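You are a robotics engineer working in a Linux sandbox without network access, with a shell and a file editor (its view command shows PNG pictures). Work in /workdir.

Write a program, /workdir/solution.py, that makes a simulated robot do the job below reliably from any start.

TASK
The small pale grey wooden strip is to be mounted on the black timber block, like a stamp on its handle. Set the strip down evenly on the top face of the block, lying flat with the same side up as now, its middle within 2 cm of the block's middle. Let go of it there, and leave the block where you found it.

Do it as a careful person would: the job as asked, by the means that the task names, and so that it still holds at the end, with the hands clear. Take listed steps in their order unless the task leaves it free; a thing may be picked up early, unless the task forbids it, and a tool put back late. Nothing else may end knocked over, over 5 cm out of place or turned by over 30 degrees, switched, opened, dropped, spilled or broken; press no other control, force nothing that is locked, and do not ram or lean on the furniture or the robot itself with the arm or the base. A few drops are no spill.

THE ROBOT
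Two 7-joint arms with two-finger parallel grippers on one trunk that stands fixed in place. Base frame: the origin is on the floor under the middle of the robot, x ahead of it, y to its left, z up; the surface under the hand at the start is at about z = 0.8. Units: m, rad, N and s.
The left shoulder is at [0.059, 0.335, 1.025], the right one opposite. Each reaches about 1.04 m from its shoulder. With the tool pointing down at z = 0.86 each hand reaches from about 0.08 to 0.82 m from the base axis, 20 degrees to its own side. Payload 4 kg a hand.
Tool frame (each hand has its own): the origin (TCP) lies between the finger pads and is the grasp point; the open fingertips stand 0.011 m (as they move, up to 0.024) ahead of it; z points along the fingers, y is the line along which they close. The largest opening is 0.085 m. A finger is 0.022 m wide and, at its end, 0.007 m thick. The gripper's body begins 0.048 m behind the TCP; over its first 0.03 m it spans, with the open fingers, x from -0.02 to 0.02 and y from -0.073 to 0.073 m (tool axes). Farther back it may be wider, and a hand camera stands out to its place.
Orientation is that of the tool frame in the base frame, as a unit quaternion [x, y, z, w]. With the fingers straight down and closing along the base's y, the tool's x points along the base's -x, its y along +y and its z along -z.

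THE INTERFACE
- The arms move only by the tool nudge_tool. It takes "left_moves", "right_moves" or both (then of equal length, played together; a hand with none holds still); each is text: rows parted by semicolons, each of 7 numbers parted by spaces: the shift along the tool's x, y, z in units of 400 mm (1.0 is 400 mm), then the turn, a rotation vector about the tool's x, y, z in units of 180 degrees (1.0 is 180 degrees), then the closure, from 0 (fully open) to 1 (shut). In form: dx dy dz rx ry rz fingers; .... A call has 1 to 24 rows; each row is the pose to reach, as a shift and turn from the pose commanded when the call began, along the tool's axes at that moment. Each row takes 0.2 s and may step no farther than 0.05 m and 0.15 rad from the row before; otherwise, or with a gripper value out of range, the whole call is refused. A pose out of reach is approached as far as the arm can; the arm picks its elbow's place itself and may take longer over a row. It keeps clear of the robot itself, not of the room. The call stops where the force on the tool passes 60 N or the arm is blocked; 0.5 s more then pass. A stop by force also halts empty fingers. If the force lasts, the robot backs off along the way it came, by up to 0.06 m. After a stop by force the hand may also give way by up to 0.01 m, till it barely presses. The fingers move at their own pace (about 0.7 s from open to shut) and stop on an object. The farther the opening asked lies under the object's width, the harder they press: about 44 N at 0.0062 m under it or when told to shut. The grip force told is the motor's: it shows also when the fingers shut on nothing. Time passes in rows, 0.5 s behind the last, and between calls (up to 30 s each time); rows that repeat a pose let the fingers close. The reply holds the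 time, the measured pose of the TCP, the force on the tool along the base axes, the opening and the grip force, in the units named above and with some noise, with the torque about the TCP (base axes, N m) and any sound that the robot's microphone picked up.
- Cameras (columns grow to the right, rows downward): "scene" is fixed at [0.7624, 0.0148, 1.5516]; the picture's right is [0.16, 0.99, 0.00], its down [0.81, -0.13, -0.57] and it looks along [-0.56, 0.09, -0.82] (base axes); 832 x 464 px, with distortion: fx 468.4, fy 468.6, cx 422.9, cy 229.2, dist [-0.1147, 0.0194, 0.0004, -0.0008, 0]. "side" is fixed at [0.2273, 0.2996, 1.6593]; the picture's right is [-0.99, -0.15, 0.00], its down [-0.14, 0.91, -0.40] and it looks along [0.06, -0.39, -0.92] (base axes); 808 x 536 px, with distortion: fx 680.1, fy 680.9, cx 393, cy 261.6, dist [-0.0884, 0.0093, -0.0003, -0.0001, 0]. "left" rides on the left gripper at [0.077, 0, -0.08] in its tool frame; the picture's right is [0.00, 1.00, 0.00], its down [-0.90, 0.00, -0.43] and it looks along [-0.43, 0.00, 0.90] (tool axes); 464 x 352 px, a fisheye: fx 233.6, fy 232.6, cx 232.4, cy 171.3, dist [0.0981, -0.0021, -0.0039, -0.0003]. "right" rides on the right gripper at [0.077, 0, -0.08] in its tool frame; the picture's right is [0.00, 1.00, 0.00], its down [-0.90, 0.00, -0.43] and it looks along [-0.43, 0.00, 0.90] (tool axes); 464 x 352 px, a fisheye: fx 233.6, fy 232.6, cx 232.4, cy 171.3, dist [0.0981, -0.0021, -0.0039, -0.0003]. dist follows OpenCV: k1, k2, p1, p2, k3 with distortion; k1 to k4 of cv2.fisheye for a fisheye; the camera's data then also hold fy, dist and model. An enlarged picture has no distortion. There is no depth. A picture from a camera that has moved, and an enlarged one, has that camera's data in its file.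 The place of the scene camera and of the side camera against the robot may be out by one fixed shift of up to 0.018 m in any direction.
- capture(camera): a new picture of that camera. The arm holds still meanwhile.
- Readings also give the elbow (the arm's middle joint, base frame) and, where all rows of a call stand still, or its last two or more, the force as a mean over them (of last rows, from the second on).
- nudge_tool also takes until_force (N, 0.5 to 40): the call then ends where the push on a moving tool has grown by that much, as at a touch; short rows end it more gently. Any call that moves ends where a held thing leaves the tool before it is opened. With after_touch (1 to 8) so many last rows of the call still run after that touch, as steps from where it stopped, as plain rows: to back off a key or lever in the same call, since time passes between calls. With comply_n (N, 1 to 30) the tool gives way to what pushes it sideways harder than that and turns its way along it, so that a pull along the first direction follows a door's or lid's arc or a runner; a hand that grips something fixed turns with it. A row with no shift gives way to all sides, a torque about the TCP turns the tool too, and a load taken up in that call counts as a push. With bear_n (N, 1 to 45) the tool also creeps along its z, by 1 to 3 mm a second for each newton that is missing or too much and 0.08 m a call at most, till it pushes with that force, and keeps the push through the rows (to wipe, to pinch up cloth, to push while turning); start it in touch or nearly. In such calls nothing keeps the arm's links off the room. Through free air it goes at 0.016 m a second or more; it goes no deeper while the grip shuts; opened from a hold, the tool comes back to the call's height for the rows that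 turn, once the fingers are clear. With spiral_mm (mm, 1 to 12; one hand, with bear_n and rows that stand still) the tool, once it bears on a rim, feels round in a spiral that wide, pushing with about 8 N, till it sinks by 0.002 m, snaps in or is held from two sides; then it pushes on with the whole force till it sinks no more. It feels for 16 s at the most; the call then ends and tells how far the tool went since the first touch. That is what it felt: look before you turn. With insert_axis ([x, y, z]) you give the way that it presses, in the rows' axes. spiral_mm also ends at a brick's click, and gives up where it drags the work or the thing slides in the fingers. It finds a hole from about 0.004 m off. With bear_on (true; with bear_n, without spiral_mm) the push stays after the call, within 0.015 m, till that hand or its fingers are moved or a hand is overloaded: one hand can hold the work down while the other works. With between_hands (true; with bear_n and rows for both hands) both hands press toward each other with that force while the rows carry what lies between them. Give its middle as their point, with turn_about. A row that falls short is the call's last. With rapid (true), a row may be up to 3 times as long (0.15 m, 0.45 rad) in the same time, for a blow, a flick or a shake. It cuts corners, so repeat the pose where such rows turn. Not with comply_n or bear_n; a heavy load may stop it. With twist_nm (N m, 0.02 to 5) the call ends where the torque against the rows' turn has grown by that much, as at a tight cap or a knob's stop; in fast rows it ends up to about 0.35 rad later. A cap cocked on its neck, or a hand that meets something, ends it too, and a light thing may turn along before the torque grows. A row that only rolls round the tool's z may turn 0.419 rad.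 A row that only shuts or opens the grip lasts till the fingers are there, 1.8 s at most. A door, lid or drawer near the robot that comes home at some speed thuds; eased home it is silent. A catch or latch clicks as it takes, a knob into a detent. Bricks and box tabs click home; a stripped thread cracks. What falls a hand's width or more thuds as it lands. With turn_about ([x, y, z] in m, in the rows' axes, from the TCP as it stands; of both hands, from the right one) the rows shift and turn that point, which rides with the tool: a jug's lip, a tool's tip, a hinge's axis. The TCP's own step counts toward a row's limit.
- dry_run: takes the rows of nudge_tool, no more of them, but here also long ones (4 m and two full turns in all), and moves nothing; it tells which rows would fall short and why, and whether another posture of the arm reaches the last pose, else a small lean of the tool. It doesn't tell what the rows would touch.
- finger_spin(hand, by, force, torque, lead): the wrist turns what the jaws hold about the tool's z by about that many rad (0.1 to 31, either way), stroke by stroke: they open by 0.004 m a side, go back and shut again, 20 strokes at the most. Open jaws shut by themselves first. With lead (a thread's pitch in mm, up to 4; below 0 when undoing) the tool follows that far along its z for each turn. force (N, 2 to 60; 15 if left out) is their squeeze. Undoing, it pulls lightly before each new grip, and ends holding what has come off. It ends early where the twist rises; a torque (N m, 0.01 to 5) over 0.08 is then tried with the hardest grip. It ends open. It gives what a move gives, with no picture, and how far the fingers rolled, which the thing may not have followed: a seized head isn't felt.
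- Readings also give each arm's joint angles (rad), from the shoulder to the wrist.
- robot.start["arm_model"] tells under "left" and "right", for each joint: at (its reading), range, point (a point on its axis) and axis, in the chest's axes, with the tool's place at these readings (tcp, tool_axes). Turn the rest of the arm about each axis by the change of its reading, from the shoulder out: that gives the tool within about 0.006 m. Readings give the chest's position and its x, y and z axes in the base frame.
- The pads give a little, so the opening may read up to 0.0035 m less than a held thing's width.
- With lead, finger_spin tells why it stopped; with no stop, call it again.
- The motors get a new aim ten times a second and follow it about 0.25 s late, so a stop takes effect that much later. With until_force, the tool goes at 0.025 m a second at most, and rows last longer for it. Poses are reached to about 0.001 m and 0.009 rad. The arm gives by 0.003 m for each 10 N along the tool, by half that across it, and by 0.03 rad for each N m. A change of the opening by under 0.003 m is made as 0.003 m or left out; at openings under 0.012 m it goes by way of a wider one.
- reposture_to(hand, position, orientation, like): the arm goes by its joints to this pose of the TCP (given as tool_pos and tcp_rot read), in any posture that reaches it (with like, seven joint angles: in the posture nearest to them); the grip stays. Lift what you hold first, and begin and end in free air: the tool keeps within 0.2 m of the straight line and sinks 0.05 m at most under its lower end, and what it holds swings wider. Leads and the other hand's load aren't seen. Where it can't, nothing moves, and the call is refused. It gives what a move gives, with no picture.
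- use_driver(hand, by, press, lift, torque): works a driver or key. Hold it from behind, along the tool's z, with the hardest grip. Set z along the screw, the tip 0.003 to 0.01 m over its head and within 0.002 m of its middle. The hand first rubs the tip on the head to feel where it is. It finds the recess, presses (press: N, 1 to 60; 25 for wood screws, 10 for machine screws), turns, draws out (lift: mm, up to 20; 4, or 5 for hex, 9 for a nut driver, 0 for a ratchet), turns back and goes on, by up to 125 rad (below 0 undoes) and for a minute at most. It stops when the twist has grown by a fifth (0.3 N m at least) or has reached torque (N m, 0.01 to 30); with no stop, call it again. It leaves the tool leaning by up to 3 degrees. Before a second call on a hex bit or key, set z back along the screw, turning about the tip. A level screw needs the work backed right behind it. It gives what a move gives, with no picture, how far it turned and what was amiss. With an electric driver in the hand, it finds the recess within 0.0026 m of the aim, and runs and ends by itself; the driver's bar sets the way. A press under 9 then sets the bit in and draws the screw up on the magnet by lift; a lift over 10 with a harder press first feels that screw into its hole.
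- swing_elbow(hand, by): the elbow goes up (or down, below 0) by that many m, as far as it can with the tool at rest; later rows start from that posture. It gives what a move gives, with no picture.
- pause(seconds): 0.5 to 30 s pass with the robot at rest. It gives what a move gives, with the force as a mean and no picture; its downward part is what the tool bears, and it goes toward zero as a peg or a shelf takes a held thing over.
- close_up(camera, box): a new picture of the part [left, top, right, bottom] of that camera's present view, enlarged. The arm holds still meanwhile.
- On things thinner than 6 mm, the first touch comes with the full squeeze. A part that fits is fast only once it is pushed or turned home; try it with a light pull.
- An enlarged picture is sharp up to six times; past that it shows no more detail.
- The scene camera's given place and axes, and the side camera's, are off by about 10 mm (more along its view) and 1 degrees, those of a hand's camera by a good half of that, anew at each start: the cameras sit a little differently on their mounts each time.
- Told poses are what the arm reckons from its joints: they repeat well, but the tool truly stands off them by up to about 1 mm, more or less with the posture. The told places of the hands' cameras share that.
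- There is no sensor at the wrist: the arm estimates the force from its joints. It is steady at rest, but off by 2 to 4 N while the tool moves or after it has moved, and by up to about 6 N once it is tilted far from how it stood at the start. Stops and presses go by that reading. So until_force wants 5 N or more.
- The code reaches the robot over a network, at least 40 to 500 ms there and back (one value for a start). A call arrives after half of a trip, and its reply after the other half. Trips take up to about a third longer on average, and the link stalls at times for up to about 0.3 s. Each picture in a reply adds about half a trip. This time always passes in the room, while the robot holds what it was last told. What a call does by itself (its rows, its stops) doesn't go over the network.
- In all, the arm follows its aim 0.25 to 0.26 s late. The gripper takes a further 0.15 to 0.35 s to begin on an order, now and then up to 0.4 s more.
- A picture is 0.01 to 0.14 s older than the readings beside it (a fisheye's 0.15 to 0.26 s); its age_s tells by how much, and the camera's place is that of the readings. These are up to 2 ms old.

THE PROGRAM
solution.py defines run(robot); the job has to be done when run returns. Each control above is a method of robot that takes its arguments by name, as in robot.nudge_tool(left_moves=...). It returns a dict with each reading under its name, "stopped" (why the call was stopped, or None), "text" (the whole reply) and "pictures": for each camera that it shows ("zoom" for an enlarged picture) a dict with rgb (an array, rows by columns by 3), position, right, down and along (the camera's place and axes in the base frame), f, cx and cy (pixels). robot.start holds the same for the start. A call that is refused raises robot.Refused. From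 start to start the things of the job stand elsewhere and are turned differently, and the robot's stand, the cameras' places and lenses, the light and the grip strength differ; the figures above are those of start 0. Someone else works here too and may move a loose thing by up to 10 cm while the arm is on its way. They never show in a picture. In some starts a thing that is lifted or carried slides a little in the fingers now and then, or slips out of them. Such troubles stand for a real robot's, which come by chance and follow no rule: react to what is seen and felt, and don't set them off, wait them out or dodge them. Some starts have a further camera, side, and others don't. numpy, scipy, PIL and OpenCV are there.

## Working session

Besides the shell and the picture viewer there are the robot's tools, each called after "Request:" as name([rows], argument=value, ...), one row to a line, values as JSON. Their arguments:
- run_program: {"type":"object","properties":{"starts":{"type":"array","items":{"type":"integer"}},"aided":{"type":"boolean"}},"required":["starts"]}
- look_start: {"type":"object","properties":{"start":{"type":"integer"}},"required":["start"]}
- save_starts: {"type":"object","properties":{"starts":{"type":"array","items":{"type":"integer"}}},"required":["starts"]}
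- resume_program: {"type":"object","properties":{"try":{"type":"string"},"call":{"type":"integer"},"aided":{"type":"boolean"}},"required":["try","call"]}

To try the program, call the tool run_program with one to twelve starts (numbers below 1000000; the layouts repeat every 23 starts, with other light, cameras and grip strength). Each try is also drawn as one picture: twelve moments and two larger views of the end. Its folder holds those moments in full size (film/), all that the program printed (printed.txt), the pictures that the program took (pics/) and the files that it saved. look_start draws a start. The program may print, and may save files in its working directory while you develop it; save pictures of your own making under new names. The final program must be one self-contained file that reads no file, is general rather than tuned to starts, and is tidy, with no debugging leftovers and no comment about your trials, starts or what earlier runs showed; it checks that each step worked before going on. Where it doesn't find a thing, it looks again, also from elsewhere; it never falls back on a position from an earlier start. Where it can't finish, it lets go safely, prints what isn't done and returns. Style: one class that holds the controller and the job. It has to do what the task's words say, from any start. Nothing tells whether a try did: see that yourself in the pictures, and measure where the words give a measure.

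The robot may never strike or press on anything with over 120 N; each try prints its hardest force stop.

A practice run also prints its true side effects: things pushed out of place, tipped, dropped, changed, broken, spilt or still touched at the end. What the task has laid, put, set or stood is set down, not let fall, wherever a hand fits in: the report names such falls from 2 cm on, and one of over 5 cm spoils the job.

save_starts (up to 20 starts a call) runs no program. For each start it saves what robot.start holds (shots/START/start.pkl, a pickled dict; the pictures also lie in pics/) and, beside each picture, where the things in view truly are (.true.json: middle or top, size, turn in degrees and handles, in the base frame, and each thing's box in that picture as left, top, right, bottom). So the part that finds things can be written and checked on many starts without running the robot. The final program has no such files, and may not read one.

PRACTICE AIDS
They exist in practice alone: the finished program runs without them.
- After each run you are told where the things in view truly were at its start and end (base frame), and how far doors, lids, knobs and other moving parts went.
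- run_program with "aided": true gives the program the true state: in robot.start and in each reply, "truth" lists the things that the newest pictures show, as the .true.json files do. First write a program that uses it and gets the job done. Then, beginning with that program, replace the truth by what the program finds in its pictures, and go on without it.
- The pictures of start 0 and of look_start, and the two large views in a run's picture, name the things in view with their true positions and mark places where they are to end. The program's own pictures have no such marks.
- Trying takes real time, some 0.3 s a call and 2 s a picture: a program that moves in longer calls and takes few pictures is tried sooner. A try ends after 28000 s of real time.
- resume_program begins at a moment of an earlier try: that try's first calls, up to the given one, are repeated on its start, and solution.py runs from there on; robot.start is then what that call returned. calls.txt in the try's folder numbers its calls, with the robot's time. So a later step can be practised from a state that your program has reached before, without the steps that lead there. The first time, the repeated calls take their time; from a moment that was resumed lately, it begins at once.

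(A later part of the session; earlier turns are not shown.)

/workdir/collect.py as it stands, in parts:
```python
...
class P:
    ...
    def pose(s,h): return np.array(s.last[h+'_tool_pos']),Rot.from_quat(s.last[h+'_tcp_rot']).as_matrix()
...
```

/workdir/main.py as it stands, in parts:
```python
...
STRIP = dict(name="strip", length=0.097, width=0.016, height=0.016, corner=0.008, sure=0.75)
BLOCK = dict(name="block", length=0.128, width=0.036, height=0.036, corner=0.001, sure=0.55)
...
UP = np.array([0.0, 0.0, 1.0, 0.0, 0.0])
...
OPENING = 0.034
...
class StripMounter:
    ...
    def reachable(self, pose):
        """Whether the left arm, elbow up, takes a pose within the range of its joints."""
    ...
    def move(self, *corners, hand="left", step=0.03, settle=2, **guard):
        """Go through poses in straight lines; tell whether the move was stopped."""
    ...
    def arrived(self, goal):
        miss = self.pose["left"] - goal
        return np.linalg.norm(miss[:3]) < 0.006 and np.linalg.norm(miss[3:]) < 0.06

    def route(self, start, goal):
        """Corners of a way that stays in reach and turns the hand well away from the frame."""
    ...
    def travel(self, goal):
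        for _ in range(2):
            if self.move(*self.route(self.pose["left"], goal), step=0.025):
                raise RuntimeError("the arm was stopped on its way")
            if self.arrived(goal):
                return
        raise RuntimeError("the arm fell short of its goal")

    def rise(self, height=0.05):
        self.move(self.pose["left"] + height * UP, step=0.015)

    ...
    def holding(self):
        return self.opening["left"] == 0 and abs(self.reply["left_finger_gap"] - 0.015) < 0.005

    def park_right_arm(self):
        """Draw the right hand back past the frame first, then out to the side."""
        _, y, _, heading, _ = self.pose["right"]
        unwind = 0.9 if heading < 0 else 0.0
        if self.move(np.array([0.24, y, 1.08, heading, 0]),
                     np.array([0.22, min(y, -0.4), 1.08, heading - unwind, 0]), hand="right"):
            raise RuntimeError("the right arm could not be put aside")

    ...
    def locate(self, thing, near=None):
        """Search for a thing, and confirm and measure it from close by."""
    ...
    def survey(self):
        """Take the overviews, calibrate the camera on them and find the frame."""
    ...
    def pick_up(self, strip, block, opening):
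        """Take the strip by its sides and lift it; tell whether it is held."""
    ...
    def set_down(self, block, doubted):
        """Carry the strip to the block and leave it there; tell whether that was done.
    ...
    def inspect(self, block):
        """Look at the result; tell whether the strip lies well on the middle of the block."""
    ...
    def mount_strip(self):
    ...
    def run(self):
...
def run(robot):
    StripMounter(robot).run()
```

```bash
cd /workdir && wc -l main.py && cat main.py
```

```text
695 main.py
"""Set the pale wooden strip flat on the middle of the black timber block.

The left arm does the job and sees with its own hand camera; the right arm is put out of the way.
A hand pose is [x, y, z, heading, pitch]: the heading is the bearing of the camera's side of the
hand, and the pitch leans the wrist back from it. A place on the bench is [x, y, yaw].
"""
import itertools

import cv2
import numpy as np
from scipy.optimize import least_squares, minimize
from scipy.spatial.transform import Rotation

BENCH = 0.8
# "sure" is the least match between outline and picture at which a thing counts as found.
STRIP = dict(name="strip", length=0.097, width=0.016, height=0.016, corner=0.008, sure=0.75)
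BLOCK = dict(name="block", length=0.128, width=0.036, height=0.036, corner=0.001, sure=0.55)
BLOCK_TOP = BENCH + BLOCK["height"]
WORK_AREA = (0.46, 0.01), (0.29, 0.41)  # middle and half size

SHOULDER = np.array([0.059, 0.335, 1.025])
UPPER_ARM, FOREARM, WRIST_TO_TCP = 0.421, 0.314, 0.31
FULL_OPENING, FINGER_TIP, FINGER_HALF_WIDTH = 0.085, 0.0235, 0.011
CAMERA_IN_TOOL = np.array([0.077, 0.0, -0.08])
# Spheres (x, y, z in the tool frame, radius) for fingers, wrist, camera and the strip's tip.
HAND = np.array([
    (0, 0.016, 0.01, 0.014), (0, -0.016, 0.01, 0.014), (0, 0.03, -0.028, 0.018),
    (0, -0.03, -0.028, 0.018), (0, 0.05, -0.07, 0.018), (0, -0.05, -0.07, 0.018),
    (0, 0, -0.11, 0.04), (0, 0, -0.18, 0.04), (0, 0, -0.25, 0.05), (0, 0, -0.31, 0.08),
    (0.085, 0, -0.095, 0.025), (0.06, 0.03, -0.15, 0.022), (0.06, -0.03, -0.15, 0.022),
    (-0.045, 0, -0.085, 0.028), (0.035, 0, 0.038, 0.002)])

UP = np.array([0.0, 0.0, 1.0, 0.0, 0.0])
PITCHES = np.radians(np.arange(-10, 41, 5))
OPENING = 0.034
HOLD_DEPTH = 0.018  # of the held strip's middle under the TCP
# Three overviews from high above the open part of the bench; the second one faces the frame.
OVERVIEWS = np.array([[0.40, 0.12, 1.06, -2.80, 0.0],
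                      [0.50, 0.06, 1.08, -1.57, 0.61],
                      [0.42, 0.10, 1.06, -0.26, 0.26]])


class StripMounter:
    """Controller and job. A step that can't be done raises RuntimeError."""

    def __init__(self, robot):
        self.robot = robot
        self.reply = robot.start
        self.opening = {"left": FULL_OPENING, "right": FULL_OPENING}
        self.pose = {}
        for hand in self.opening:
            self.read_pose(hand, -np.pi * np.sign(robot.start[hand + "_joint angles"][6]))
        self.mount = np.zeros(6)  # shift and turn of the camera against its told pose
        self.frame = None  # foot of the tall frame; it fills all greater x and smaller y
        self.obstacles = None  # points beside the block at the height of the mounted strip
        self.overviews = []
        self.grasp = None  # the pose in which the strip now held was taken

    # ------------------------------------------------------------------ geometry

    @staticmethod
    def ramp(value, zero, one):
        return np.clip((value - zero) / (one - zero), 0, 1)

    @staticmethod
    def blur(image, sigma):
        return cv2.GaussianBlur(image, (0, 0), sigma)

    @staticmethod
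    def axes(pose):
        """Tool axes, as columns, of one or many hand poses."""
        ch, sh = np.cos(pose[..., 3]), np.sin(pose[..., 3])
        cp, sp = np.cos(pose[..., 4]), np.sin(pose[..., 4])
        columns = (ch * cp, sh * cp, sp), (sh, -ch, 0 * ch), (ch * sp, sh * sp, -cp)
        return np.stack([np.stack(column, -1) for column in columns], -1)

    @staticmethod
    def plane(middle, half, spacing, z):
        """A level grid of points."""
        counts = np.round(np.broadcast_to(half, 2) / spacing)
        x, y = np.meshgrid(*[m + spacing * np.arange(-n, n + 1) for m, n in zip(middle, counts)],
                           indexing="ij")
        return np.stack([x, y, np.full_like(x, z)], -1)

    @staticmethod
    def local(place, points):
        """How far points lie along and across a place."""
        c, s = np.cos(place[2]), np.sin(place[2])
        dx, dy = points[..., 0] - place[0], points[..., 1] - place[1]
        return c * dx + s * dy, c * dy - s * dx

    def outside(self, thing, place, points):
        """Signed distance of points from a thing's outline, seen from above."""
        along, across = self.local(place, points)
        a = abs(along) - thing["length"] / 2 + thing["corner"]
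        b = abs(across) - thing["width"] / 2 + thing["corner"]
        return (np.hypot(np.maximum(a, 0), np.maximum(b, 0)) + np.minimum(np.maximum(a, b), 0)
                - thing["corner"])

    def clearance(self, pose):
        """Distance of hand and wrist from the frame."""
        spheres = pose[..., None, :3] + np.einsum("...ij,kj->...ki", self.axes(pose), HAND[:, :3])
        dx, dy = self.frame[0] - spheres[..., 0], spheres[..., 1] - self.frame[1]
        distance = np.where((dx > 0) & (dy > 0), np.hypot(dx, dy), np.maximum(dx, dy))
        return (distance - HAND[:, 3]).min(-1)

    def reachable(self, pose):
        """Whether the left arm, elbow up, takes a pose within the range of its joints."""
        x, y, z = np.moveaxis(self.axes(pose), -1, 0)
        wrist = pose[..., :3] - WRIST_TO_TCP * z - SHOULDER
        span = np.linalg.norm(wrist, axis=-1, keepdims=True)
        out = wrist / span
        up = np.array([0, 0, 1.0]) - out * out[..., 2:]
        up /= np.linalg.norm(up, axis=-1, keepdims=True)
        foot = (UPPER_ARM ** 2 - FOREARM ** 2 + span ** 2) / (2 * span)
        elbow = foot * out + np.sqrt(np.maximum(UPPER_ARM ** 2 - foot ** 2, 0)) * up
        forearm = (wrist - elbow) / FOREARM
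        bend = np.arccos(np.clip((forearm * z).sum(-1), -1, 1))
        roll = np.arctan2(-(forearm * y).sum(-1), (forearm * x).sum(-1))
        rough_roll = np.arctan2(wrist[..., 1], wrist[..., 0]) - pose[..., 3]
        roll += 2 * np.pi * np.round((rough_roll - roll) / (2 * np.pi))
        span = span[..., 0]
        return (span > 0.26) & (span < 0.712) & (bend > 0.3) & (bend < 1.9) & (abs(roll) < 3.0)

    # ------------------------------------------------------------------ moving

    def tool(self, hand="left"):
        return (np.array(self.reply[hand + "_tool_pos"]),
                Rotation.from_quat(self.reply[hand + "_tcp_rot"]).as_matrix())

    def read_pose(self, hand, near_heading):
        position, axes = self.tool(hand)
        heading = np.arctan2(axes[0, 1], -axes[1, 1])
        heading += 2 * np.pi * np.round((near_heading - heading) / (2 * np.pi))
        self.pose[hand] = np.r_[position, heading, np.arctan2(axes[2, 0], -axes[2, 2])]

    @staticmethod
    def line(corners, step):
        """Poses along straight lines, one for each row of a move."""
        poses = []
        for a, b in zip(corners, corners[1:]):
            count = max(np.linalg.norm((b - a)[:3]) / step, np.linalg.norm((b - a)[3:]) / 0.12, 1)
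            poses.extend(np.linspace(a, b, int(np.ceil(count)) + 1)[1:])
        return np.array(poses)

    def move(self, *corners, hand="left", step=0.03, settle=2, **guard):
        """Go through poses in straight lines; tell whether the move was stopped."""
        poses = list(self.line([self.pose[hand], *corners], step))
        poses += poses[-1:] * settle
        closure = 1 - self.opening[hand] / FULL_OPENING
        while poses:
            part, poses = poses[:18], poses[18:]
            position, axes = self.tool(hand)
            rows = [np.r_[(pose[:3] - position) @ axes / 0.4,
                          Rotation.from_matrix(axes.T @ self.axes(pose)).as_rotvec() / np.pi]
                    for pose in part]
            first = max(np.linalg.norm(rows[0][:3]) * 0.4 / 0.045,
                        np.linalg.norm(rows[0][3:]) * np.pi / 0.14)
            rows[:0] = [rows[0] * k / np.ceil(first) for k in range(1, int(np.ceil(first)))]
            text = "; ".join(" ".join(f"{v:.5f}" for v in (*row, closure)) for row in rows)
            self.reply = self.robot.nudge_tool(**{hand + "_moves": text}, **guard)
            self.read_pose(hand, part[-1][3])
            if self.reply["stopped"]:
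                return True
        return False

    def arrived(self, goal):
        miss = self.pose["left"] - goal
        return np.linalg.norm(miss[:3]) < 0.006 and np.linalg.norm(miss[3:]) < 0.06

    def route(self, start, goal):
        """Corners of a way that stays in reach and turns the hand well away from the frame."""
        def inward(pose, distance):
            direction = SHOULDER[:2] - pose[:2]
            return pose + np.r_[direction / np.linalg.norm(direction) * distance, 0, 0, 0]

        wanted = min(0.04, self.clearance(start), self.clearance(goal)) - 0.003
        ways = []
        for first, last in itertools.product((0, 0.05, 0.1, 0.2, -0.08), repeat=2):
            corners = [inward(start, first), inward(goal, last), goal]
            poses = self.line([start, *corners], 0.02)
            lack = max(wanted - self.clearance(poses).min(), 0)
            cost = abs(first) + abs(last) + 200 * lack + 0.2 * (~self.reachable(poses)).sum()
            ways.append((cost, lack, corners))
        _, lack, corners = min(ways, key=lambda way: way[0])
        if lack > 0.008:
            raise RuntimeError("there is no way past the frame")
        return corners

    def travel(self, goal):
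        for _ in range(2):
            if self.move(*self.route(self.pose["left"], goal), step=0.025):
                raise RuntimeError("the arm was stopped on its way")
            if self.arrived(goal):
                return
        raise RuntimeError("the arm fell short of its goal")

    def rise(self, height=0.05):
        self.move(self.pose["left"] + height * UP, step=0.015)

    def set_opening(self, opening):
        self.opening["left"] = opening
        self.move(self.pose["left"], settle=0)

    def holding(self):
        return self.opening["left"] == 0 and abs(self.reply["left_finger_gap"] - 0.015) < 0.005

    def park_right_arm(self):
        """Draw the right hand back past the frame first, then out to the side."""
        _, y, _, heading, _ = self.pose["right"]
        unwind = 0.9 if heading < 0 else 0.0
        if self.move(np.array([0.24, y, 1.08, heading, 0]),
                     np.array([0.22, min(y, -0.4), 1.08, heading - unwind, 0]), hand="right"):
            raise RuntimeError("the right arm could not be put aside")

    # ------------------------------------------------------------------ the hand camera

    def capture(self):
        """A picture with its masks and its tone (brightness and blueness against the bench)."""
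        view = dict(self.robot.capture(camera="left")["pictures"]["left"])
        view["axes"] = np.stack([view["right"], view["down"], view["along"]], 1)
        view["free"], view["unladen"] = self.masks(view)
        rgb = view["rgb"].astype(np.float32) + 2
        soft = self.blur(rgb, 1.5)
        light, blue = np.log(rgb.mean(2) + 6), np.log(soft[..., 2] / soft[..., 0])

        points = self.plane(*WORK_AREA, 0.004, BENCH)
        tone, seen = self.rectify(view, np.dstack([light, blue]), points)
        if self.frame is not None:
            seen &= points[..., 1] > self.frame[1]
        tone = tone[seen] if seen.any() else tone.reshape(-1, 2)
        level = np.percentile(tone[:, 0], 40)
        light -= level
        blue -= np.median(tone[abs(tone[:, 0] - level) < 0.25, 1])
        free = view["free"].astype(np.float32)
        shade = self.blur(np.clip(light, -0.9, 0.1) * free, 18) / (self.blur(free, 18) + 1e-3)
        view["tone"] = np.dstack([light, blue, light - np.minimum(shade, 0)])
        return view

    def masks(self, view):
        """The pixels that the gripper leaves free, and those that a held strip leaves free too."""
        tcp, axes = self.tool()
        g = self.reply["left_finger_gap"] / 2
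        tip = 0.024 - 0.013 * (2 * g / FULL_OPENING) ** 2
        pad = [(0.011, y, z) for y in (g, g + 0.008) for z in (tip, -0.02)]
        inner_link = [(0.02, g - 0.004, -0.012), (0.02, g + 0.014, -0.012),
                      (0.02, 0.002, -0.07), (0.02, 0.024, -0.07)]
        outer_link = [(0.014, g + 0.004, -0.012), (0.014, g + 0.03, -0.016),
                      (0.014, 0.072, -0.06), (0.014, 0.072, -0.085), (0.014, 0, -0.085)]
        body = [(0.04, y, z) for y in (0, 0.04) for z in (-0.054, -0.09)]
        mask = np.ones(view["rgb"].shape[:2], np.uint8)

        def cover(corners):
            pixels = np.round(self.project(view, tcp + np.array(corners) @ axes.T))
            cv2.fillConvexPoly(mask, cv2.convexHull(pixels.astype(np.int32)), 0)
            return cv2.erode(mask, np.ones((7, 7), np.uint8))

        for part, side in itertools.product((pad, inner_link, outer_link, body), (-1, 1)):
            free = cover([(sign * x, side * y, z) for x, y, z in part for sign in (-1, 1)])
        if not self.holding():
            return free, free
        level = Rotation.from_euler("y", -self.grasp[4])
        box = np.array(list(itertools.product((-0.5, 0.5), repeat=3)))
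        box = box * [STRIP["length"], STRIP["width"], STRIP["height"]]
        return free, cover(level.apply(box) + [0, 0, HOLD_DEPTH])

    def camera(self, view, mount=None):
        mount = self.mount if mount is None else mount
        return (view["position"] + view["axes"] @ mount[:3],
                view["axes"] @ Rotation.from_rotvec(mount[3:]).as_matrix())

    def project(self, view, points):
        """Pixels of points in the fisheye picture."""
        position, axes = self.camera(view)
        rays = (points - position) @ axes
        radius = np.hypot(rays[..., 0], rays[..., 1]) + 1e-9
        angle = np.minimum(np.arctan2(radius, rays[..., 2]), 1.5)
        scale = angle * np.polyval([*view["dist"][3::-1], 1], angle ** 2) / radius
        pixels = rays[..., :2] * scale[..., None] * [view["f"], view["fy"]]
        return (pixels + [view["cx"], view["cy"]]).astype(np.float32)

    def rectify(self, view, image, points, mask="free", slant=2.0):
        """An image's values at a grid of points, and which of the points are well seen."""
        pixels = self.project(view, points)
        values = cv2.remap(image, pixels, None, cv2.INTER_LINEAR, borderMode=cv2.BORDER_REPLICATE)
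        rays = self.camera(view)[0] - points
        steep = np.hypot(rays[..., 0], rays[..., 1]) < slant * rays[..., 2]
        return values, steep & (cv2.remap(view[mask], pixels, None, cv2.INTER_NEAREST) > 0)

    def match_bench(self, views, search):
        """For pairs of views, the rays (in camera axes) to the same patches of the bench."""
        spacing, half = 0.0015, 14
        points = self.plane(*WORK_AREA, spacing, BENCH)
        maps = []
        for view in views:
            tone, seen = self.rectify(view, view["tone"], points, slant=1.25)
            grain = self.blur(tone[..., 0], 1.2) - self.blur(tone[..., 0], 5)
            whole = cv2.erode(seen.astype(np.uint8), np.ones((2 * half + 1,) * 2, np.uint8))
< truncated lines 301-396 >
... / 2 + 0.025, spacing, 0)
        yaws, scores = np.radians(np.arange(0, 180, 5)), []
        for yaw in yaws:
            distance = self.outside(thing, (0, 0, yaw), stencil)
            face, ring = distance < -0.001, (distance > 0.004) & (distance < 0.018)
            scores.append(mean(like, face) / np.maximum(mean(seen, face), 0.8)
                          - mean(like - 0.3 * seen, ring))
        best, yaw = np.max(scores, 0), yaws[np.argmax(scores, 0)]
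        best[points[..., 1] < self.frame[1] + 0.008] = -1
        places = []
        for _ in range(count):
            peak = np.unravel_index(best.argmax(), best.shape)
            places.append(np.r_[points[peak][:2], yaw[peak]])
            best[np.linalg.norm(points - points[peak], axis=-1) < 0.04] = -1
        return places

    def fit(self, views, thing, base, place):
        """Fit a thing's silhouette near a place.

        Gives the place, the base, "face" (how much of the top face looks like the thing) and
        "match" (that, less how much does so just beyond its ends and sides).
        """
        top = base + thing["height"]
        points = self.plane(place[:2], thing["length"] / 2 + 0.04, 0.0015, top)
        near = self.outside(thing, place, points) < 0.035
        rays, like, weight = [], [], []
        for view in views:
            view_like, view_weight = self.evidence(view, points, thing)
            used = near & (view_weight > 0)
            eye = self.camera(view)[0]
            descent = (points[used] - eye) * thing["height"] / (eye[2] - top)
            rays.append(points[used] + np.linspace(0, 1, 5)[:, None, None] * descent)
            like.append(view_like[used])
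            weight.append(view_weight[used])
        rays, like, weight = np.concatenate(rays, 1), np.concatenate(like), np.concatenate(weight)

        def cost(trial):
            # A side face may look like either the thing or the bench.
            cover = self.ramp(self.outside(thing, trial, rays), 0.0015, -0.0015)
            return weight @ (cover[0] * (1 - like) - cover.max(0) * like)

        simplex = place + np.eye(4, 3, -1) * [0.004, 0.004, 0.06]
        place = minimize(cost, place, method="Nelder-Mead",
                         options=dict(initial_simplex=simplex, xatol=0.001, fatol=np.inf)).x

        def share(zone, unseen):
            return ((weight * zone) @ like + 10 * unseen) / (weight @ zone + 10)

        distance = self.outside(thing, place, rays)
        along, across = self.local(place, rays[0])
        ring = (distance.min(0) > 0.002) & (distance.min(0) < 0.012)
        ends = abs(across) < thing["width"] / 2
        zones = ends & (along > 0), ends & (along < 0), ~ends & (across > 0), ~ends & (across < 0)
        face = share(distance[0] < -0.001, 0)
        match = face - np.mean([share(ring & zone, 0.4) for zone in zones])
        return dict(place=place, base=base, face=face, match=match)

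    def viewpoint(self, target, distance, turn):
        """A free hand pose from which the camera looks as straight down on a target as it can."""
        bearing = np.arctan2(target[1] - SHOULDER[1], target[0] - SHOULDER[0])
        heading, pitch, look = [a.ravel() for a in np.meshgrid(
            bearing + np.radians(np.arange(-150, 151, 15)), np.radians(np.arange(0, 56, 5)),
            np.radians([0, 5, 10, 15]))]
        poses = np.c_[np.zeros((len(look), 3)), heading, pitch]
        axes = self.axes(poses)
        ray = axes[:, :, 2] * np.cos(look)[:, None] - axes[:, :, 0] * np.sin(look)[:, None]
        poses[:, :3] = target - distance * ray - axes @ CAMERA_IN_TOOL
        poses[:, 2] = np.maximum(poses[:, 2], BENCH + 0.14)
        cost = (np.linalg.norm(ray - [0, 0, -1], axis=1) + 0.4 * abs(heading - bearing - turn)
                + 0.2 * pitch + 0.5 * abs(look - 0.17))
        cost[(self.clearance(poses) < 0.04) | ~self.reachable(poses)] = np.inf
        return poses[cost.argmin()] if np.isfinite(cost.min()) else None

    def look(self, xy, z, distance, turns=(0.0,)):
        """Pictures of a spot, one for each turn of the hand that can be reached."""
        views = []
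        for turn in turns:
            pose = self.viewpoint(np.r_[xy[:2], z], distance, turn)
            if pose is not None:
                self.travel(pose)
                views.append(self.capture())
        return views

    def best_fit(self, views, thing, xy):
        """The best fit around a spot; the strip may lie on the bench or on the block."""
        area = xy[:2], thing["length"] / 2 + 0.06
        fits = [self.fit(views, thing, base, *self.candidates(views, thing, base, area, 1))
                for base in ((BENCH, BLOCK_TOP) if thing is STRIP else (BENCH,))]
        return max(fits, key=lambda fit: fit["match"])

    def searches(self, near):
        """Sets of pictures to search in; each is taken only once the ones before have failed."""
        if near is None:
            yield self.overviews
        else:
            yield self.look(near, BENCH, 0.35)
            yield self.look(near, BENCH, 0.35, (-1.2, 1.2))
        for turn in (-0.5, 0.8):
            spots = itertools.product((0.32, 0.55), (0.28, 0.08, self.frame[1] + 0.12))
            yield [view for spot in spots for view in self.look(spot, BENCH, 0.35, (turn,))]

    def locate(self, thing, near=None):
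        """Search for a thing, and confirm and measure it from close by."""
        for views in filter(None, self.searches(near)):
            guesses = [self.fit(views, thing, BENCH, place)
                       for place in self.candidates(views, thing, BENCH, WORK_AREA, 5)]
            for guess in sorted(guesses, key=lambda fit: -fit["match"])[:2]:
                if guess["match"] < thing["sure"] - 0.15:
                    break
                close = self.look(guess["place"], BENCH + thing["height"], 0.22,
                                  (0.0,) if thing is STRIP else (0.6, -0.6))
                found = self.best_fit(close, thing, guess["place"]) if close else None
                if found and found["match"] > thing["sure"]:
                    if thing is BLOCK and self.obstacles is None:
                        self.obstacles = self.bright_things(close, found["place"])
                    return found
        raise RuntimeError(f"the {thing['name']} was not found")

    def bright_things(self, views, place):
        """Points of hoses and the like that the mounted strip should keep away from."""
        points = self.plane(place[:2], 0.12, 0.002, BLOCK_TOP + 0.02)
        bright = np.ones(points.shape[:2], np.uint8)
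        for view in views:
            tone, seen = self.rectify(view, view["tone"], points)
            bright &= seen & (tone[..., 0] > 0.45)
        return points[cv2.morphologyEx(bright, cv2.MORPH_OPEN, np.ones((4, 4), np.uint8)) > 0]

    def still_there(self, view, thing, found):
        """Whether the part of a thing that shows beside the fingers is where it was found."""
        now = self.fit([view], thing, found["base"], found["place"])
        along, across = self.local(found["place"], now["place"])
        turn = now["place"][2] - found["place"][2]
        return (now["face"] > 0.45 and abs(along) < thing["length"] / 12
                and abs(across) < 0.007 and abs(turn) < 0.15)

    # ------------------------------------------------------------------ planning

    def holds(self, place, base, turns, shifts=(0.0,), obstacles=()):
        """For each pitch, the best pose that holds the strip on a place, and the pose's cost.

        A turn sets the hand askew to the place; a shift moves it along its heading.
        """
        turn, shift, half_turns = [a.ravel() for a in np.meshgrid(turns, shifts, (-2, -1, 0, 1))]
        heading = place[2] % np.pi + turn + np.pi * half_turns
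        forward = np.c_[np.cos(heading), np.sin(heading)]
        middle = place[:2] + shift[:, None] * forward
        cost = abs(turn) + 15 * abs(shift) + 0.02 * abs(heading + 0.8)
        if len(obstacles):
            room = np.array([self.outside(STRIP, (*xy, yaw), obstacles).min()
                             for xy, yaw in zip(middle, heading)])
            cost += 80 * np.clip(0.007 - room, 0, 0.01)
        best = []
        for pitch in PITCHES:
            z = base + 0.0035 + FINGER_TIP * np.cos(pitch) + FINGER_HALF_WIDTH * abs(np.sin(pitch))
            poses = np.c_[middle - forward * HOLD_DEPTH * np.sin(pitch), np.full_like(heading, z),
                          heading, np.full_like(heading, pitch)]
            room = self.clearance(poses)
            total = cost + 100 * np.maximum(0.02 - room, 0)
            total[(room < 0.008) | ~self.reachable(poses) | ~self.reachable(poses + 0.07 * UP)] = np.inf
            best.append((poses[total.argmin()], total.min()))
        return np.array([pose for pose, _ in best]), np.array([cost for _, cost in best])

    def releases(self, block):
        """Lengthwise on the block where the frame leaves room for that, else more askew."""
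        return self.holds(block["place"], BLOCK_TOP, np.radians(np.arange(-90, 90, 3)),
                          np.arange(-2, 3) * 0.004, self.obstacles)

    def plan_grasp(self, strip, block):
        """The pitch is the same for taking and for setting down, so the strip lands level."""
        poses, cost = self.holds(strip["place"], strip["base"], (0.0,))
        cost += self.releases(block)[1] + np.maximum(0.4 * PITCHES, -2 * PITCHES)
        if not np.isfinite(cost.min()):
            raise RuntimeError("the hand does not fit in at the strip or at the block")
        return poses[cost.argmin()]

    # ------------------------------------------------------------------ the job

    def survey(self):
        """Take the overviews, calibrate the camera on them and find the frame."""
        self.opening["left"] = OPENING
        for offset in (0.0, 0.06, -0.06):
            order = (0, 1, 2) if self.pose["left"][3] < OVERVIEWS[1, 3] else (2, 1, 0)
            views = {}
            for index in order:
                if self.move(OVERVIEWS[index] + [offset, 0, 0, 0, 0]):
                    raise RuntimeError("the arm was stopped on its way")
                views[index] = self.capture()
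            self.overviews += views.values()
            if self.calibrate(self.overviews):
                self.frame = self.find_frame(views[1])
                if self.frame is not None:
                    return
        raise RuntimeError("the bench and its frame could not be made out")

    def pick_up(self, strip, block, opening):
        """Take the strip by its sides and lift it; tell whether it is held."""
        grasp = self.plan_grasp(strip, block)
        self.opening["left"] = opening
        self.travel(grasp + 0.07 * UP)
        if not self.still_there(self.capture(), STRIP, strip):
            return False
        self.move(grasp, step=0.006, until_force=8)
        if self.arrived(grasp) and self.still_there(self.capture(), STRIP, strip):
            self.grasp = self.pose["left"]
            self.set_opening(0.0)
            if not self.holding():
                self.set_opening(opening)
        self.rise(0.045)
        return self.holding()

    def touch_down(self, pose):
        """Lower the strip by feel; tell whether it met its support at the right height."""
        touched = self.move(pose + 0.012 * UP, step=0.006, until_force=8)
        for _ in range(2):
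            touched = self.move(pose - 0.007 * UP, step=0.0015, settle=0, until_force=5)
            if self.pose["left"][2] < pose[2] + 0.0025:
                break
        return touched and self.holding() and self.pose["left"][2] < pose[2] + 0.013

    def let_go(self):
        self.set_opening(OPENING)
        self.rise()

    def set_down(self, block, doubted):
        """Carry the strip to the block and leave it there; tell whether that was done.

        Where the hand hides too much of the block to vouch for it, the strip is left only once
        a second look from above has found the block in the same place (doubted).
        """
        poses, costs = self.releases(block)
        index = abs(PITCHES - self.grasp[4]).argmin()
        if not np.isfinite(costs[index]):
            self.put_back()
            return False
        release = poses[index]
        self.travel(release + 0.025 * UP)
        if not self.holding():
            return False
        if self.touch_down(release) and (doubted or self.still_there(self.capture(), BLOCK, block)):
            self.let_go()
            return True
        self.rise()
        return False

    def put_back(self):
        """Lay the held strip down where it was taken."""
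        self.travel(self.grasp + 0.06 * UP)
        self.touch_down(self.grasp)
        self.let_go()

    def inspect(self, block):
        """Look at the result; tell whether the strip lies well on the middle of the block."""
        views = self.look(block["place"], BLOCK_TOP, 0.22, (0.6, -0.6))
        if not views:
            return False
        strip = self.best_fit(views, STRIP, block["place"])
        now = self.fit(views, BLOCK, BENCH, block["place"])
        along, across = self.local(now["place"], strip["place"])
        return (strip["match"] > STRIP["sure"] and strip["base"] == BLOCK_TOP and now["face"] > 0.55
                and np.hypot(along, across) < 0.014 and abs(across) < 0.009)

    def mount_strip(self):
        self.park_right_arm()
        self.survey()
        block = self.locate(BLOCK)
        near = None
        for attempt in range(8):
            self.opening["left"] = OPENING
            strip = self.locate(STRIP, near)
            near = strip["place"]
            if not self.pick_up(strip, block, OPENING if attempt % 3 < 2 else 0.026):
                continue
            doubted = False
            for _ in range(4):
                if self.set_down(block, doubted) or not self.holding():
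                    break
                before, block = block, self.locate(BLOCK, block["place"])
                doubted = np.hypot(*(block["place"] - before["place"])[:2]) < 0.005
            if self.holding():
                raise RuntimeError("the strip found no rest on the block")
            self.opening["left"] = OPENING
            if self.inspect(block):
                return
            block = self.locate(BLOCK, block["place"])
            near = block["place"]
        raise RuntimeError("the strip did not come to lie on the middle of the block")

    def run(self):
        try:
            self.mount_strip()
            print("The strip lies on the middle of the block.")
        except (RuntimeError, self.robot.Refused) as reason:
            print(f"Not done, the strip is not mounted: {reason}.")
            try:
                if self.holding():
                    self.put_back()
            except (RuntimeError, self.robot.Refused) as reason:
                print(f"The strip could not be laid back: {reason}.")


def run(robot):
    StripMounter(robot).run()
```

```bash
cd /workdir && cat dev_tail.py && cat off.py && ls runs
```

```text
import pickle, functools
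_LOG, _PICS = [], []
def _short(x):
    if isinstance(x, dict):
        if 'rgb' in x: return 'pic%d' % x['n']
        if 'length' in x: return x['name']
        return '{' + ' '.join(f'{k}={_short(v)}' for k, v in x.items()) + '}'
    if isinstance(x, (list, tuple)): return '[' + ' '.join(map(_short, x)) + ']'
    if isinstance(x, np.ndarray): return np.array2string(x, precision=4, suppress_small=True, threshold=10, max_line_width=999).replace('\n', '')
    if isinstance(x, float): return '%.3f' % x
    return str(x)
def _wrap(name):
    f = getattr(StripMounter, name)
    def g(self, *a, **k):
        r = f(self, *a, **k)
        if name == 'capture':
            r['n'] = len(_PICS)
            _PICS.append(dict(pic={k: v for k, v in r.items() if k not in ('tone', 'free', 'unladen', 'axes')}, last={k: v for k, v in self.reply.items() if k not in ('pictures', 'truth')}, q=self.pose['left'], mount=self.mount, frame=self.frame, grasp=self.grasp, opening=self.opening['left']))
        extra = ''
        if name == 'move': extra = f" at {_short(self.pose[k.get('hand', 'left')])} t={self.reply['clock']} gap={self.reply['left_finger_gap']} F={self.reply['left_contact_force']} {(self.reply['stopped'] or '')[:90]} " + ' '.join(l for l in self.reply['text'].split('\n') if 'short' in l or 'sound' in l)
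        if name == 'calibrate': extra = _short(self.mount)
        _LOG.append(f"{name} {_short(a)} -> {_short(r)}{extra}")
        return r
    setattr(StripMounter, name, g)
for _n in 'capture move calibrate find_frame fit locate still_there plan_grasp pick_up touch_down set_down inspect put_back bright_things'.split(): _wrap(_n)
def run(robot):
    try: StripMounter(robot).run()
    finally:
        open('log.txt', 'w').write('\n'.join(_LOG)); pickle.dump(_PICS, open('dev.pkl', 'wb'))
"""offline harness: feeds logged pictures to main.StripMounter"""
import glob,pickle,os,numpy as np,cv2,sys
import main as M
from main import STRIP,BLOCK,BENCH,BLOCK_TOP
from mont import OFF
np.set_printoptions(suppress=True,linewidth=220,precision=2)
class Fake:
    def capture(s,camera): return {'pictures':{'left':s.pic}}
NAME={'strip':'wooden packer','block':'timber offcut'}
def runs(pat):
    C=pickle.load(open('cal.pkl','rb'))
    for R in sorted(glob.glob('runs/'+pat)):
        if R not in C: continue
        L=pickle.load(open(R+'/log.pkl','rb')); r=Fake(); r.start=L[0]['last']; s=M.StripMounter(r); s.mount=C[R]
        s.frame=np.array([.433,-.203])+OFF[int(R.split('start')[1])%23]
        def get(tag,k=-1,L=L,s=s,r=r):
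            U=[i for i,l in enumerate(L) if l['tag']==tag]
            if not U: return None
            l=L[U[k]]; r.pic=l['pic']; s.reply=l['last']; s.read_pose('left',l['q'][3]); s.opening['left']=0. if tag[0] in 'GH' else .034; s.grasp=l['q']
            v=s.capture(); v['truth']={}
            for m in L[:U[k]][::1]+[l]: v['truth'].update({t['name']:t for t in m['truth']})
            for m in L[U[k]:]:
                for t in m['truth']: v['truth'].setdefault(t['name'],t)
            return v
        yield R[5:],s,get
def true(v,th):
    t=v['truth'][NAME[th['name']]]; return np.r_[t['centre'][:2],np.radians(t['yaw']-(78 if th is STRIP else 0))]
def err(p,t):
    d=p-t; c,s=np.cos(t[2]),np.sin(t[2]); return np.round([1e3*(c*d[0]+s*d[1]),1e3*(c*d[1]-s*d[0]),np.degrees((d[2]+np.pi/2)%np.pi-np.pi/2)]).astype(int)
003_start0
004_start3
005_start1
005_start15
005_start18
005_start20
006_start1
006_start11
006_start13
006_start17
006_start18
006_start20
006_start21
006_start5
007_start16
007_start19
007_start21
007_start25
007_start27
007_start29
007_start30
007_start31
007_start32
007_start33
007_start35
007_start37
008_start24
008_start38
008_start41
009_start24
010_start24
011_start24
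```

```bash
cd /workdir && sed -n 290,400p main.py
```

```text
    def match_bench(self, views, search):
        """For pairs of views, the rays (in camera axes) to the same patches of the bench."""
        spacing, half = 0.0015, 14
        points = self.plane(*WORK_AREA, spacing, BENCH)
        maps = []
        for view in views:
            tone, seen = self.rectify(view, view["tone"], points, slant=1.25)
            grain = self.blur(tone[..., 0], 1.2) - self.blur(tone[..., 0], 5)
            whole = cv2.erode(seen.astype(np.uint8), np.ones((2 * half + 1,) * 2, np.uint8))
            maps.append((view, grain, whole))

        def vertex(left, middle, right):
            return (left - right) / (2 * (left - 2 * middle + right) - 1e-9)

        def rays(view, targets):
            position, axes = self.camera(view)
            return view, (np.array(targets) - position) @ axes

        edge = half + search
        spots = list(itertools.product(*[range(edge, n - edge, 18) for n in points.shape[:2]]))
        matches = []
        for (view_a, a, whole_a), (view_b, b, whole_b) in itertools.combinations(maps, 2):
            in_a, in_b = [], []
            for i, j in spots:
                patch = a[i - half:i + half + 1, j - half:j + half + 1]
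                if not (whole_a[i, j] and whole_b[i, j]) or patch.std() > 0.12:
                    continue
                score = cv2.matchTemplate(b[i - edge:i + edge + 1, j - edge:j + edge + 1], patch,
                                          cv2.TM_CCOEFF_NORMED)
                m, n = np.unravel_index(score.argmax(), score.shape)
                if score[m, n] > 0.55 and min(m, n) > 0 and max(m, n) < 2 * search:
                    shift = [m - search + vertex(*score[m - 1:m + 2, n]),
                             n - search + vertex(*score[m, n - 1:n + 2]), 0]
                    in_a.append(points[i, j])
                    in_b.append(points[i, j] + spacing * np.array(shift))
            if in_a:
                matches.append((rays(view_a, in_a), rays(view_b, in_b)))
        return matches

    def calibrate(self, views):
        """Find the camera mount at which the bench's grain agrees between the views."""
        def landing(view, rays, mount):
            position, axes = self.camera(view, mount)
            rays = rays @ axes.T
            return position[:2] + rays[:, :2] * (BENCH - position[2]) / rays[:, 2:]

        def misses(mount, matches):
            prior = mount * np.repeat([0.06, 0.025], 3)
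            return np.concatenate([(landing(*a, mount) - landing(*b, mount)).ravel()
                                   for a, b in matches] + [prior])

        for search in (24, 5):
            matches = self.match_bench(views, search)
            for tolerance in (0.004, 0.0007):
                self.mount = least_squares(misses, self.mount, args=(matches,), loss="cauchy",
                                           f_scale=tolerance, x_scale=0.01).x
        return (abs(misses(self.mount, matches)) < 0.001).sum() > 120

    def find_frame(self, view):
        """The corner where the bench's edge meets the frame's post, dark against the room."""
        corners = self.plane((0.5, -0.25), (0.2, 0.17), 0.003, BENCH)
        light = self.blur(view["tone"][..., 0], 0.7)

        def contrast(along, brighter):
            steps = []
            for distance in np.linspace(0.01, 0.12, 12):
                edge = corners + distance * np.array(along)
                steps.append(self.rectify(view, light, edge + brighter)[0]
                             - self.rectify(view, light, edge - brighter)[0])
            return np.minimum(steps, 0.7).mean(0)

        bench_edge = contrast((-1, 0, 0), (0, -0.004, 0))
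        post = contrast((0, 0, 1), (-0.004, 0, 0))
        best = np.unravel_index((bench_edge + post).argmax(), post.shape)
        return corners[best][:2] - 0.004 if min(bench_edge[best], post[best]) > 0.15 else None

    # ------------------------------------------------------------------ finding strip and block

    def evidence(self, view, points, thing):
        """How much each point looks like the thing, and how much that counts.

        The strip is paler than its surroundings. The block is about as dark as the brownish
        bench, but bluer; whatever is bright may lie over it.
        """
        tone, seen = self.rectify(view, view["tone"], points,
                                  "free" if thing is STRIP else "unladen")
        light, blue, pale = np.moveaxis(tone, -1, 0)
        if thing is STRIP:
            return self.ramp(pale, 0.3, 0.7) * self.ramp(abs(blue - 0.03), 0.3, 0.15), 1.0 * seen
        return (self.ramp(blue, 0.02, 0.08) * self.ramp(blue, 0.35, 0.25),
                seen * self.ramp(light, 0.7, 0.45))

    def candidates(self, views, thing, base, area, count):
        """The places in an area where a thing that stands at height base may be."""
        spacing = 0.002
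        points = self.plane(*area, spacing, base + thing["height"])
        likes, weights = np.swapaxes([self.evidence(v, points, thing) for v in views], 0, 1)
        seen = np.minimum(weights.sum(0), 1).astype(np.float32)
        like = ((likes * weights).sum(0) / np.maximum(weights.sum(0), 1)).astype(np.float32)

        def mean(image, zone):
            return cv2.filter2D(image, -1, np.float32(zone / zone.sum()),
                                borderType=cv2.BORDER_CONSTANT)

        stencil = self.plane((0, 0), thing["length"] / 2 + 0.025, spacing, 0)
        yaws, scores = np.radians(np.arange(0, 180, 5)), []
        for yaw in yaws:
            distance = self.outside(thing, (0, 0, yaw), stencil)
            face, ring = distance < -0.001, (distance > 0.004) & (distance < 0.018)
            scores.append(mean(like, face) / np.maximum(mean(seen, face), 0.8)
                          - mean(like - 0.3 * seen, ring))
```

```bash
cd /workdir && ls runs/008_start24 runs/008_start24/pics runs/008_start24/film && cat runs/008_start24/calls.txt | cut -c1-150 && tail -22 runs/008_start24/log.txt | cut -c1-330
```

```text
runs/008_start24:
calls.txt
dev.pkl
film
film.png
log.txt
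pics
printed.txt
solution.py

runs/008_start24/film:
00_0s.png
01_6s.png
02_13s.png
03_18s.png
04_26s.png
05_31s.png
06_31s.png
07_37s.png
08_44s.png
09_53s.png
10_58s.png
11_59s.png

runs/008_start24/pics:
000_left.json
000_left.png
000_right.json
000_right.png
000_scene.json
000_scene.png
000_side.json
000_side.png
004_left.json
004_left.png
006_left.json
006_left.png
009_left.json
009_left.png
012_left.json
012_left.png
014_left.json
014_left.png
017_left.json
017_left.png
020_left.json
020_left.png
022_left.json
022_left.png
026_left.json
026_left.png
029_left.json
029_left.png
031_left.json
031_left.png
034_left.json
034_left.png
1 3.8 s nudge_tool
2 5.8 s nudge_tool
3 5.8 s capture
4 9.2 s nudge_tool
5 9.3 s capture
6 12.7 s nudge_tool
7 12.8 s capture
8 17.8 s nudge_tool
9 17.9 s capture
10 20.7 s nudge_tool
11 20.8 s capture
12 25.8 s nudge_tool
13 25.9 s capture
14 31.4 s nudge_tool
15 31.4 s capture
16 35.3 s nudge_tool
17 35.4 s capture
18 37.2 s nudge_tool
19 41.1 s nudge_tool
20 41.1 s capture
21 44.5 s nudge_tool
22 44.5 s capture
23 48.7 s nudge_tool
24 48.8 s capture
25 52.6 s nudge_tool
26 52.6 s capture
27 54.1 s nudge_tool
28 55.8 s nudge_tool
29 58.5 s nudge_tool
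fit [[pic8] strip 0.800 [0.668  0.154  1.5708]] -> {place=[0.6822 0.1619 1.5706] base=0.800 face=0.915 match=0.705}
fit [[pic8] strip 0.800 [ 0.67   -0.07    2.0944]] -> {place=[ 0.6747 -0.0691  2.0038] base=0.800 face=0.879 match=0.513}
fit [[pic8] strip 0.800 [0.486  0.164  1.4835]] -> {place=[0.4855 0.1675 1.5685] base=0.800 face=0.787 match=0.546}
fit [[pic8] strip 0.800 [0.482  0.124  1.4835]] -> {place=[0.486  0.1671 1.5705] base=0.800 face=0.801 match=0.598}
move [[ 0.2865 -0.045   1.0578 -1.0337  0.1751] [ 0.3175 -0.0888  0.9438 -1.0231  0.1745] [ 0.3175 -0.0888  0.9438 -1.0231  0.1745]] -> False at [ 0.3165 -0.0886  0.944  -1.0248  0.1796] t=44.5 gap=0.034 F=[-1.2, -0.9, 0.4]  
capture [] -> pic9
fit [[pic9] strip 0.800 [ 0.3497 -0.1417  0.1745]] -> {place=[ 0.3488 -0.1417  0.201 ] base=0.800 face=0.983 match=0.955}
fit [[pic9] strip 0.836 [ 0.3517 -0.1417  0.1745]] -> {place=[ 0.3538 -0.1412  0.1981] base=0.836 face=0.785 match=0.757}
locate [strip [ 0.3168 -0.0994  0.2159]] -> {place=[ 0.3488 -0.1417  0.201 ] base=0.800 face=0.983 match=0.955}
plan_grasp [{place=[ 0.3488 -0.1417  0.201 ] base=0.800 face=0.983 match=0.955} {place=[ 0.5663 -0.203   0.8864] base=0.800 face=0.983292 match=0.7496475}] -> [ 0.3374 -0.144   0.8286  0.201   0.6981]
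move [[ 0.3165 -0.0886  0.944  -1.0248  0.1796] [ 0.3374 -0.144   0.8986  0.201   0.6981] [ 0.3374 -0.144   0.8986  0.201   0.6981]] -> False at [ 0.3375 -0.144   0.8979  0.1986  0.6982] t=48.7 gap=0.034 F=[0.3, -2.5, -1.4]  
capture [] -> pic10
fit [[pic10] strip 0.800 [ 0.3488 -0.1417  0.201 ]] -> {place=[ 0.3484 -0.1422  0.1996] base=0.800 face=0.982 match=0.954}
still_there [pic10 strip {place=[ 0.3488 -0.1417  0.201 ] base=0.800 face=0.983 match=0.955}] -> True
move [[ 0.3374 -0.144   0.8286  0.201   0.6981]] -> False at [ 0.3383 -0.1441  0.8287  0.2002  0.6994] t=52.6 gap=0.034 F=[-1.4, -1.6, 0.3]  
capture [] -> pic11
fit [[pic11] strip 0.800 [ 0.3488 -0.1417  0.201 ]] -> {place=[ 0.3496 -0.1421  0.2039] base=0.800 face=0.839 match=0.729}
still_there [pic11 strip {place=[ 0.3488 -0.1417  0.201 ] base=0.800 face=0.983 match=0.955}] -> True
move [[ 0.3383 -0.1441  0.8287  0.2002  0.6994]] -> False at [ 0.3384 -0.1446  0.8288  0.206   0.6998] t=54.1 gap=0.0156 F=[-1.1, -1.4, 0.1]  
move [[ 0.3384 -0.1446  0.8738  0.206   0.6998]] -> False at [ 0.3379 -0.1442  0.8736  0.206   0.6998] t=55.8 gap=0.0156 F=[-0.4, -2.3, -1.7]  
pick_up [{place=[ 0.3488 -0.1417  0.201 ] base=0.800 face=0.983 match=0.955} {place=[ 0.5663 -0.203   0.8864] base=0.800 face=0.983292 match=0.7496475} 0.034] -> True
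move [[ 0.2876 -0.0578  0.8736  0.206   0.6998] [ 0.4336 -0.0431  0.8896 -1.9934  0.6981] [ 0.5744 -0.1851  0.8896 -1.9934  0.6981]] -> True at [ 0.3262 -0.0542  0.8774 -0.3601  0.6923] t=58.5 gap=0.0 F=[0.1, -0.3, -0.4] stopped in row 10 (left hand): the held thing left the tool; the commanded pose is now the 
```

```bash
cd /workdir && cp main.py main_v1.py && python3 - <<'E'
s=open('main.py').read()
s=s.replace('''    def travel(self, goal):
        for _ in range(2):
            if self.move(*self.route(self.pose["left"], goal), step=0.025):
                raise RuntimeError("the arm was stopped on its way")
            if self.arrived(goal):
                return
''','''    def travel(self, goal):
        """Go to a pose by a clear way; the way ends early where the strip slips out."""
        laden = self.holding()
        for _ in range(2):
            stopped = self.move(*self.route(self.pose["left"], goal), step=0.025)
            if self.arrived(goal) or self.holding() != laden:
                return
            if stopped:
                raise RuntimeError("the arm was stopped on its way")
''')
s=s.replace('''            total[(room < 0.008) | ~self.reachable(poses) | ~self.reachable(poses + 0.07 * UP)] = np.inf
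''','''            reached = self.reachable(poses) & self.reachable(poses + 0.07 * UP)
            total[(room < 0.008) | ~reached] = np.inf
''')
old=s[s.index('    def mount_strip(self):'):s.index('    def run(self):')]
new='''    def mount_strip(self):
        self.park_right_arm()
        self.survey()
        block = self.locate(BLOCK)
        near = None
        for attempt in range(8):
            self.opening["left"] = OPENING
            strip = self.locate(STRIP, near)
            near = strip["place"]
            if not self.pick_up(strip, block, OPENING if attempt % 3 < 2 else 0.026):
                continue
            doubted = False
            for _ in range(4):
                placed = self.set_down(block, doubted)
                if not self.holding():
                    break
                before, block = block, self.locate(BLOCK, block["place"])
                doubted = np.hypot(*(block["place"] - before["place"])[:2]) < 0.005
            else:
                raise RuntimeError("the strip found no rest on the block")
            near = self.pose["left"]
            if placed:
                if self.inspect(block):
                    return
                block = self.locate(BLOCK, block["place"])
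            else:
                self.rise()
        raise RuntimeError("the strip did not come to lie on the middle of the block")

'''
s=s.replace(old,new)
open('main.py','w').write(s)
E
cat main.py dev_tail.py > solution.py; python3 -c "import solution"
```

```text
(no output)
```

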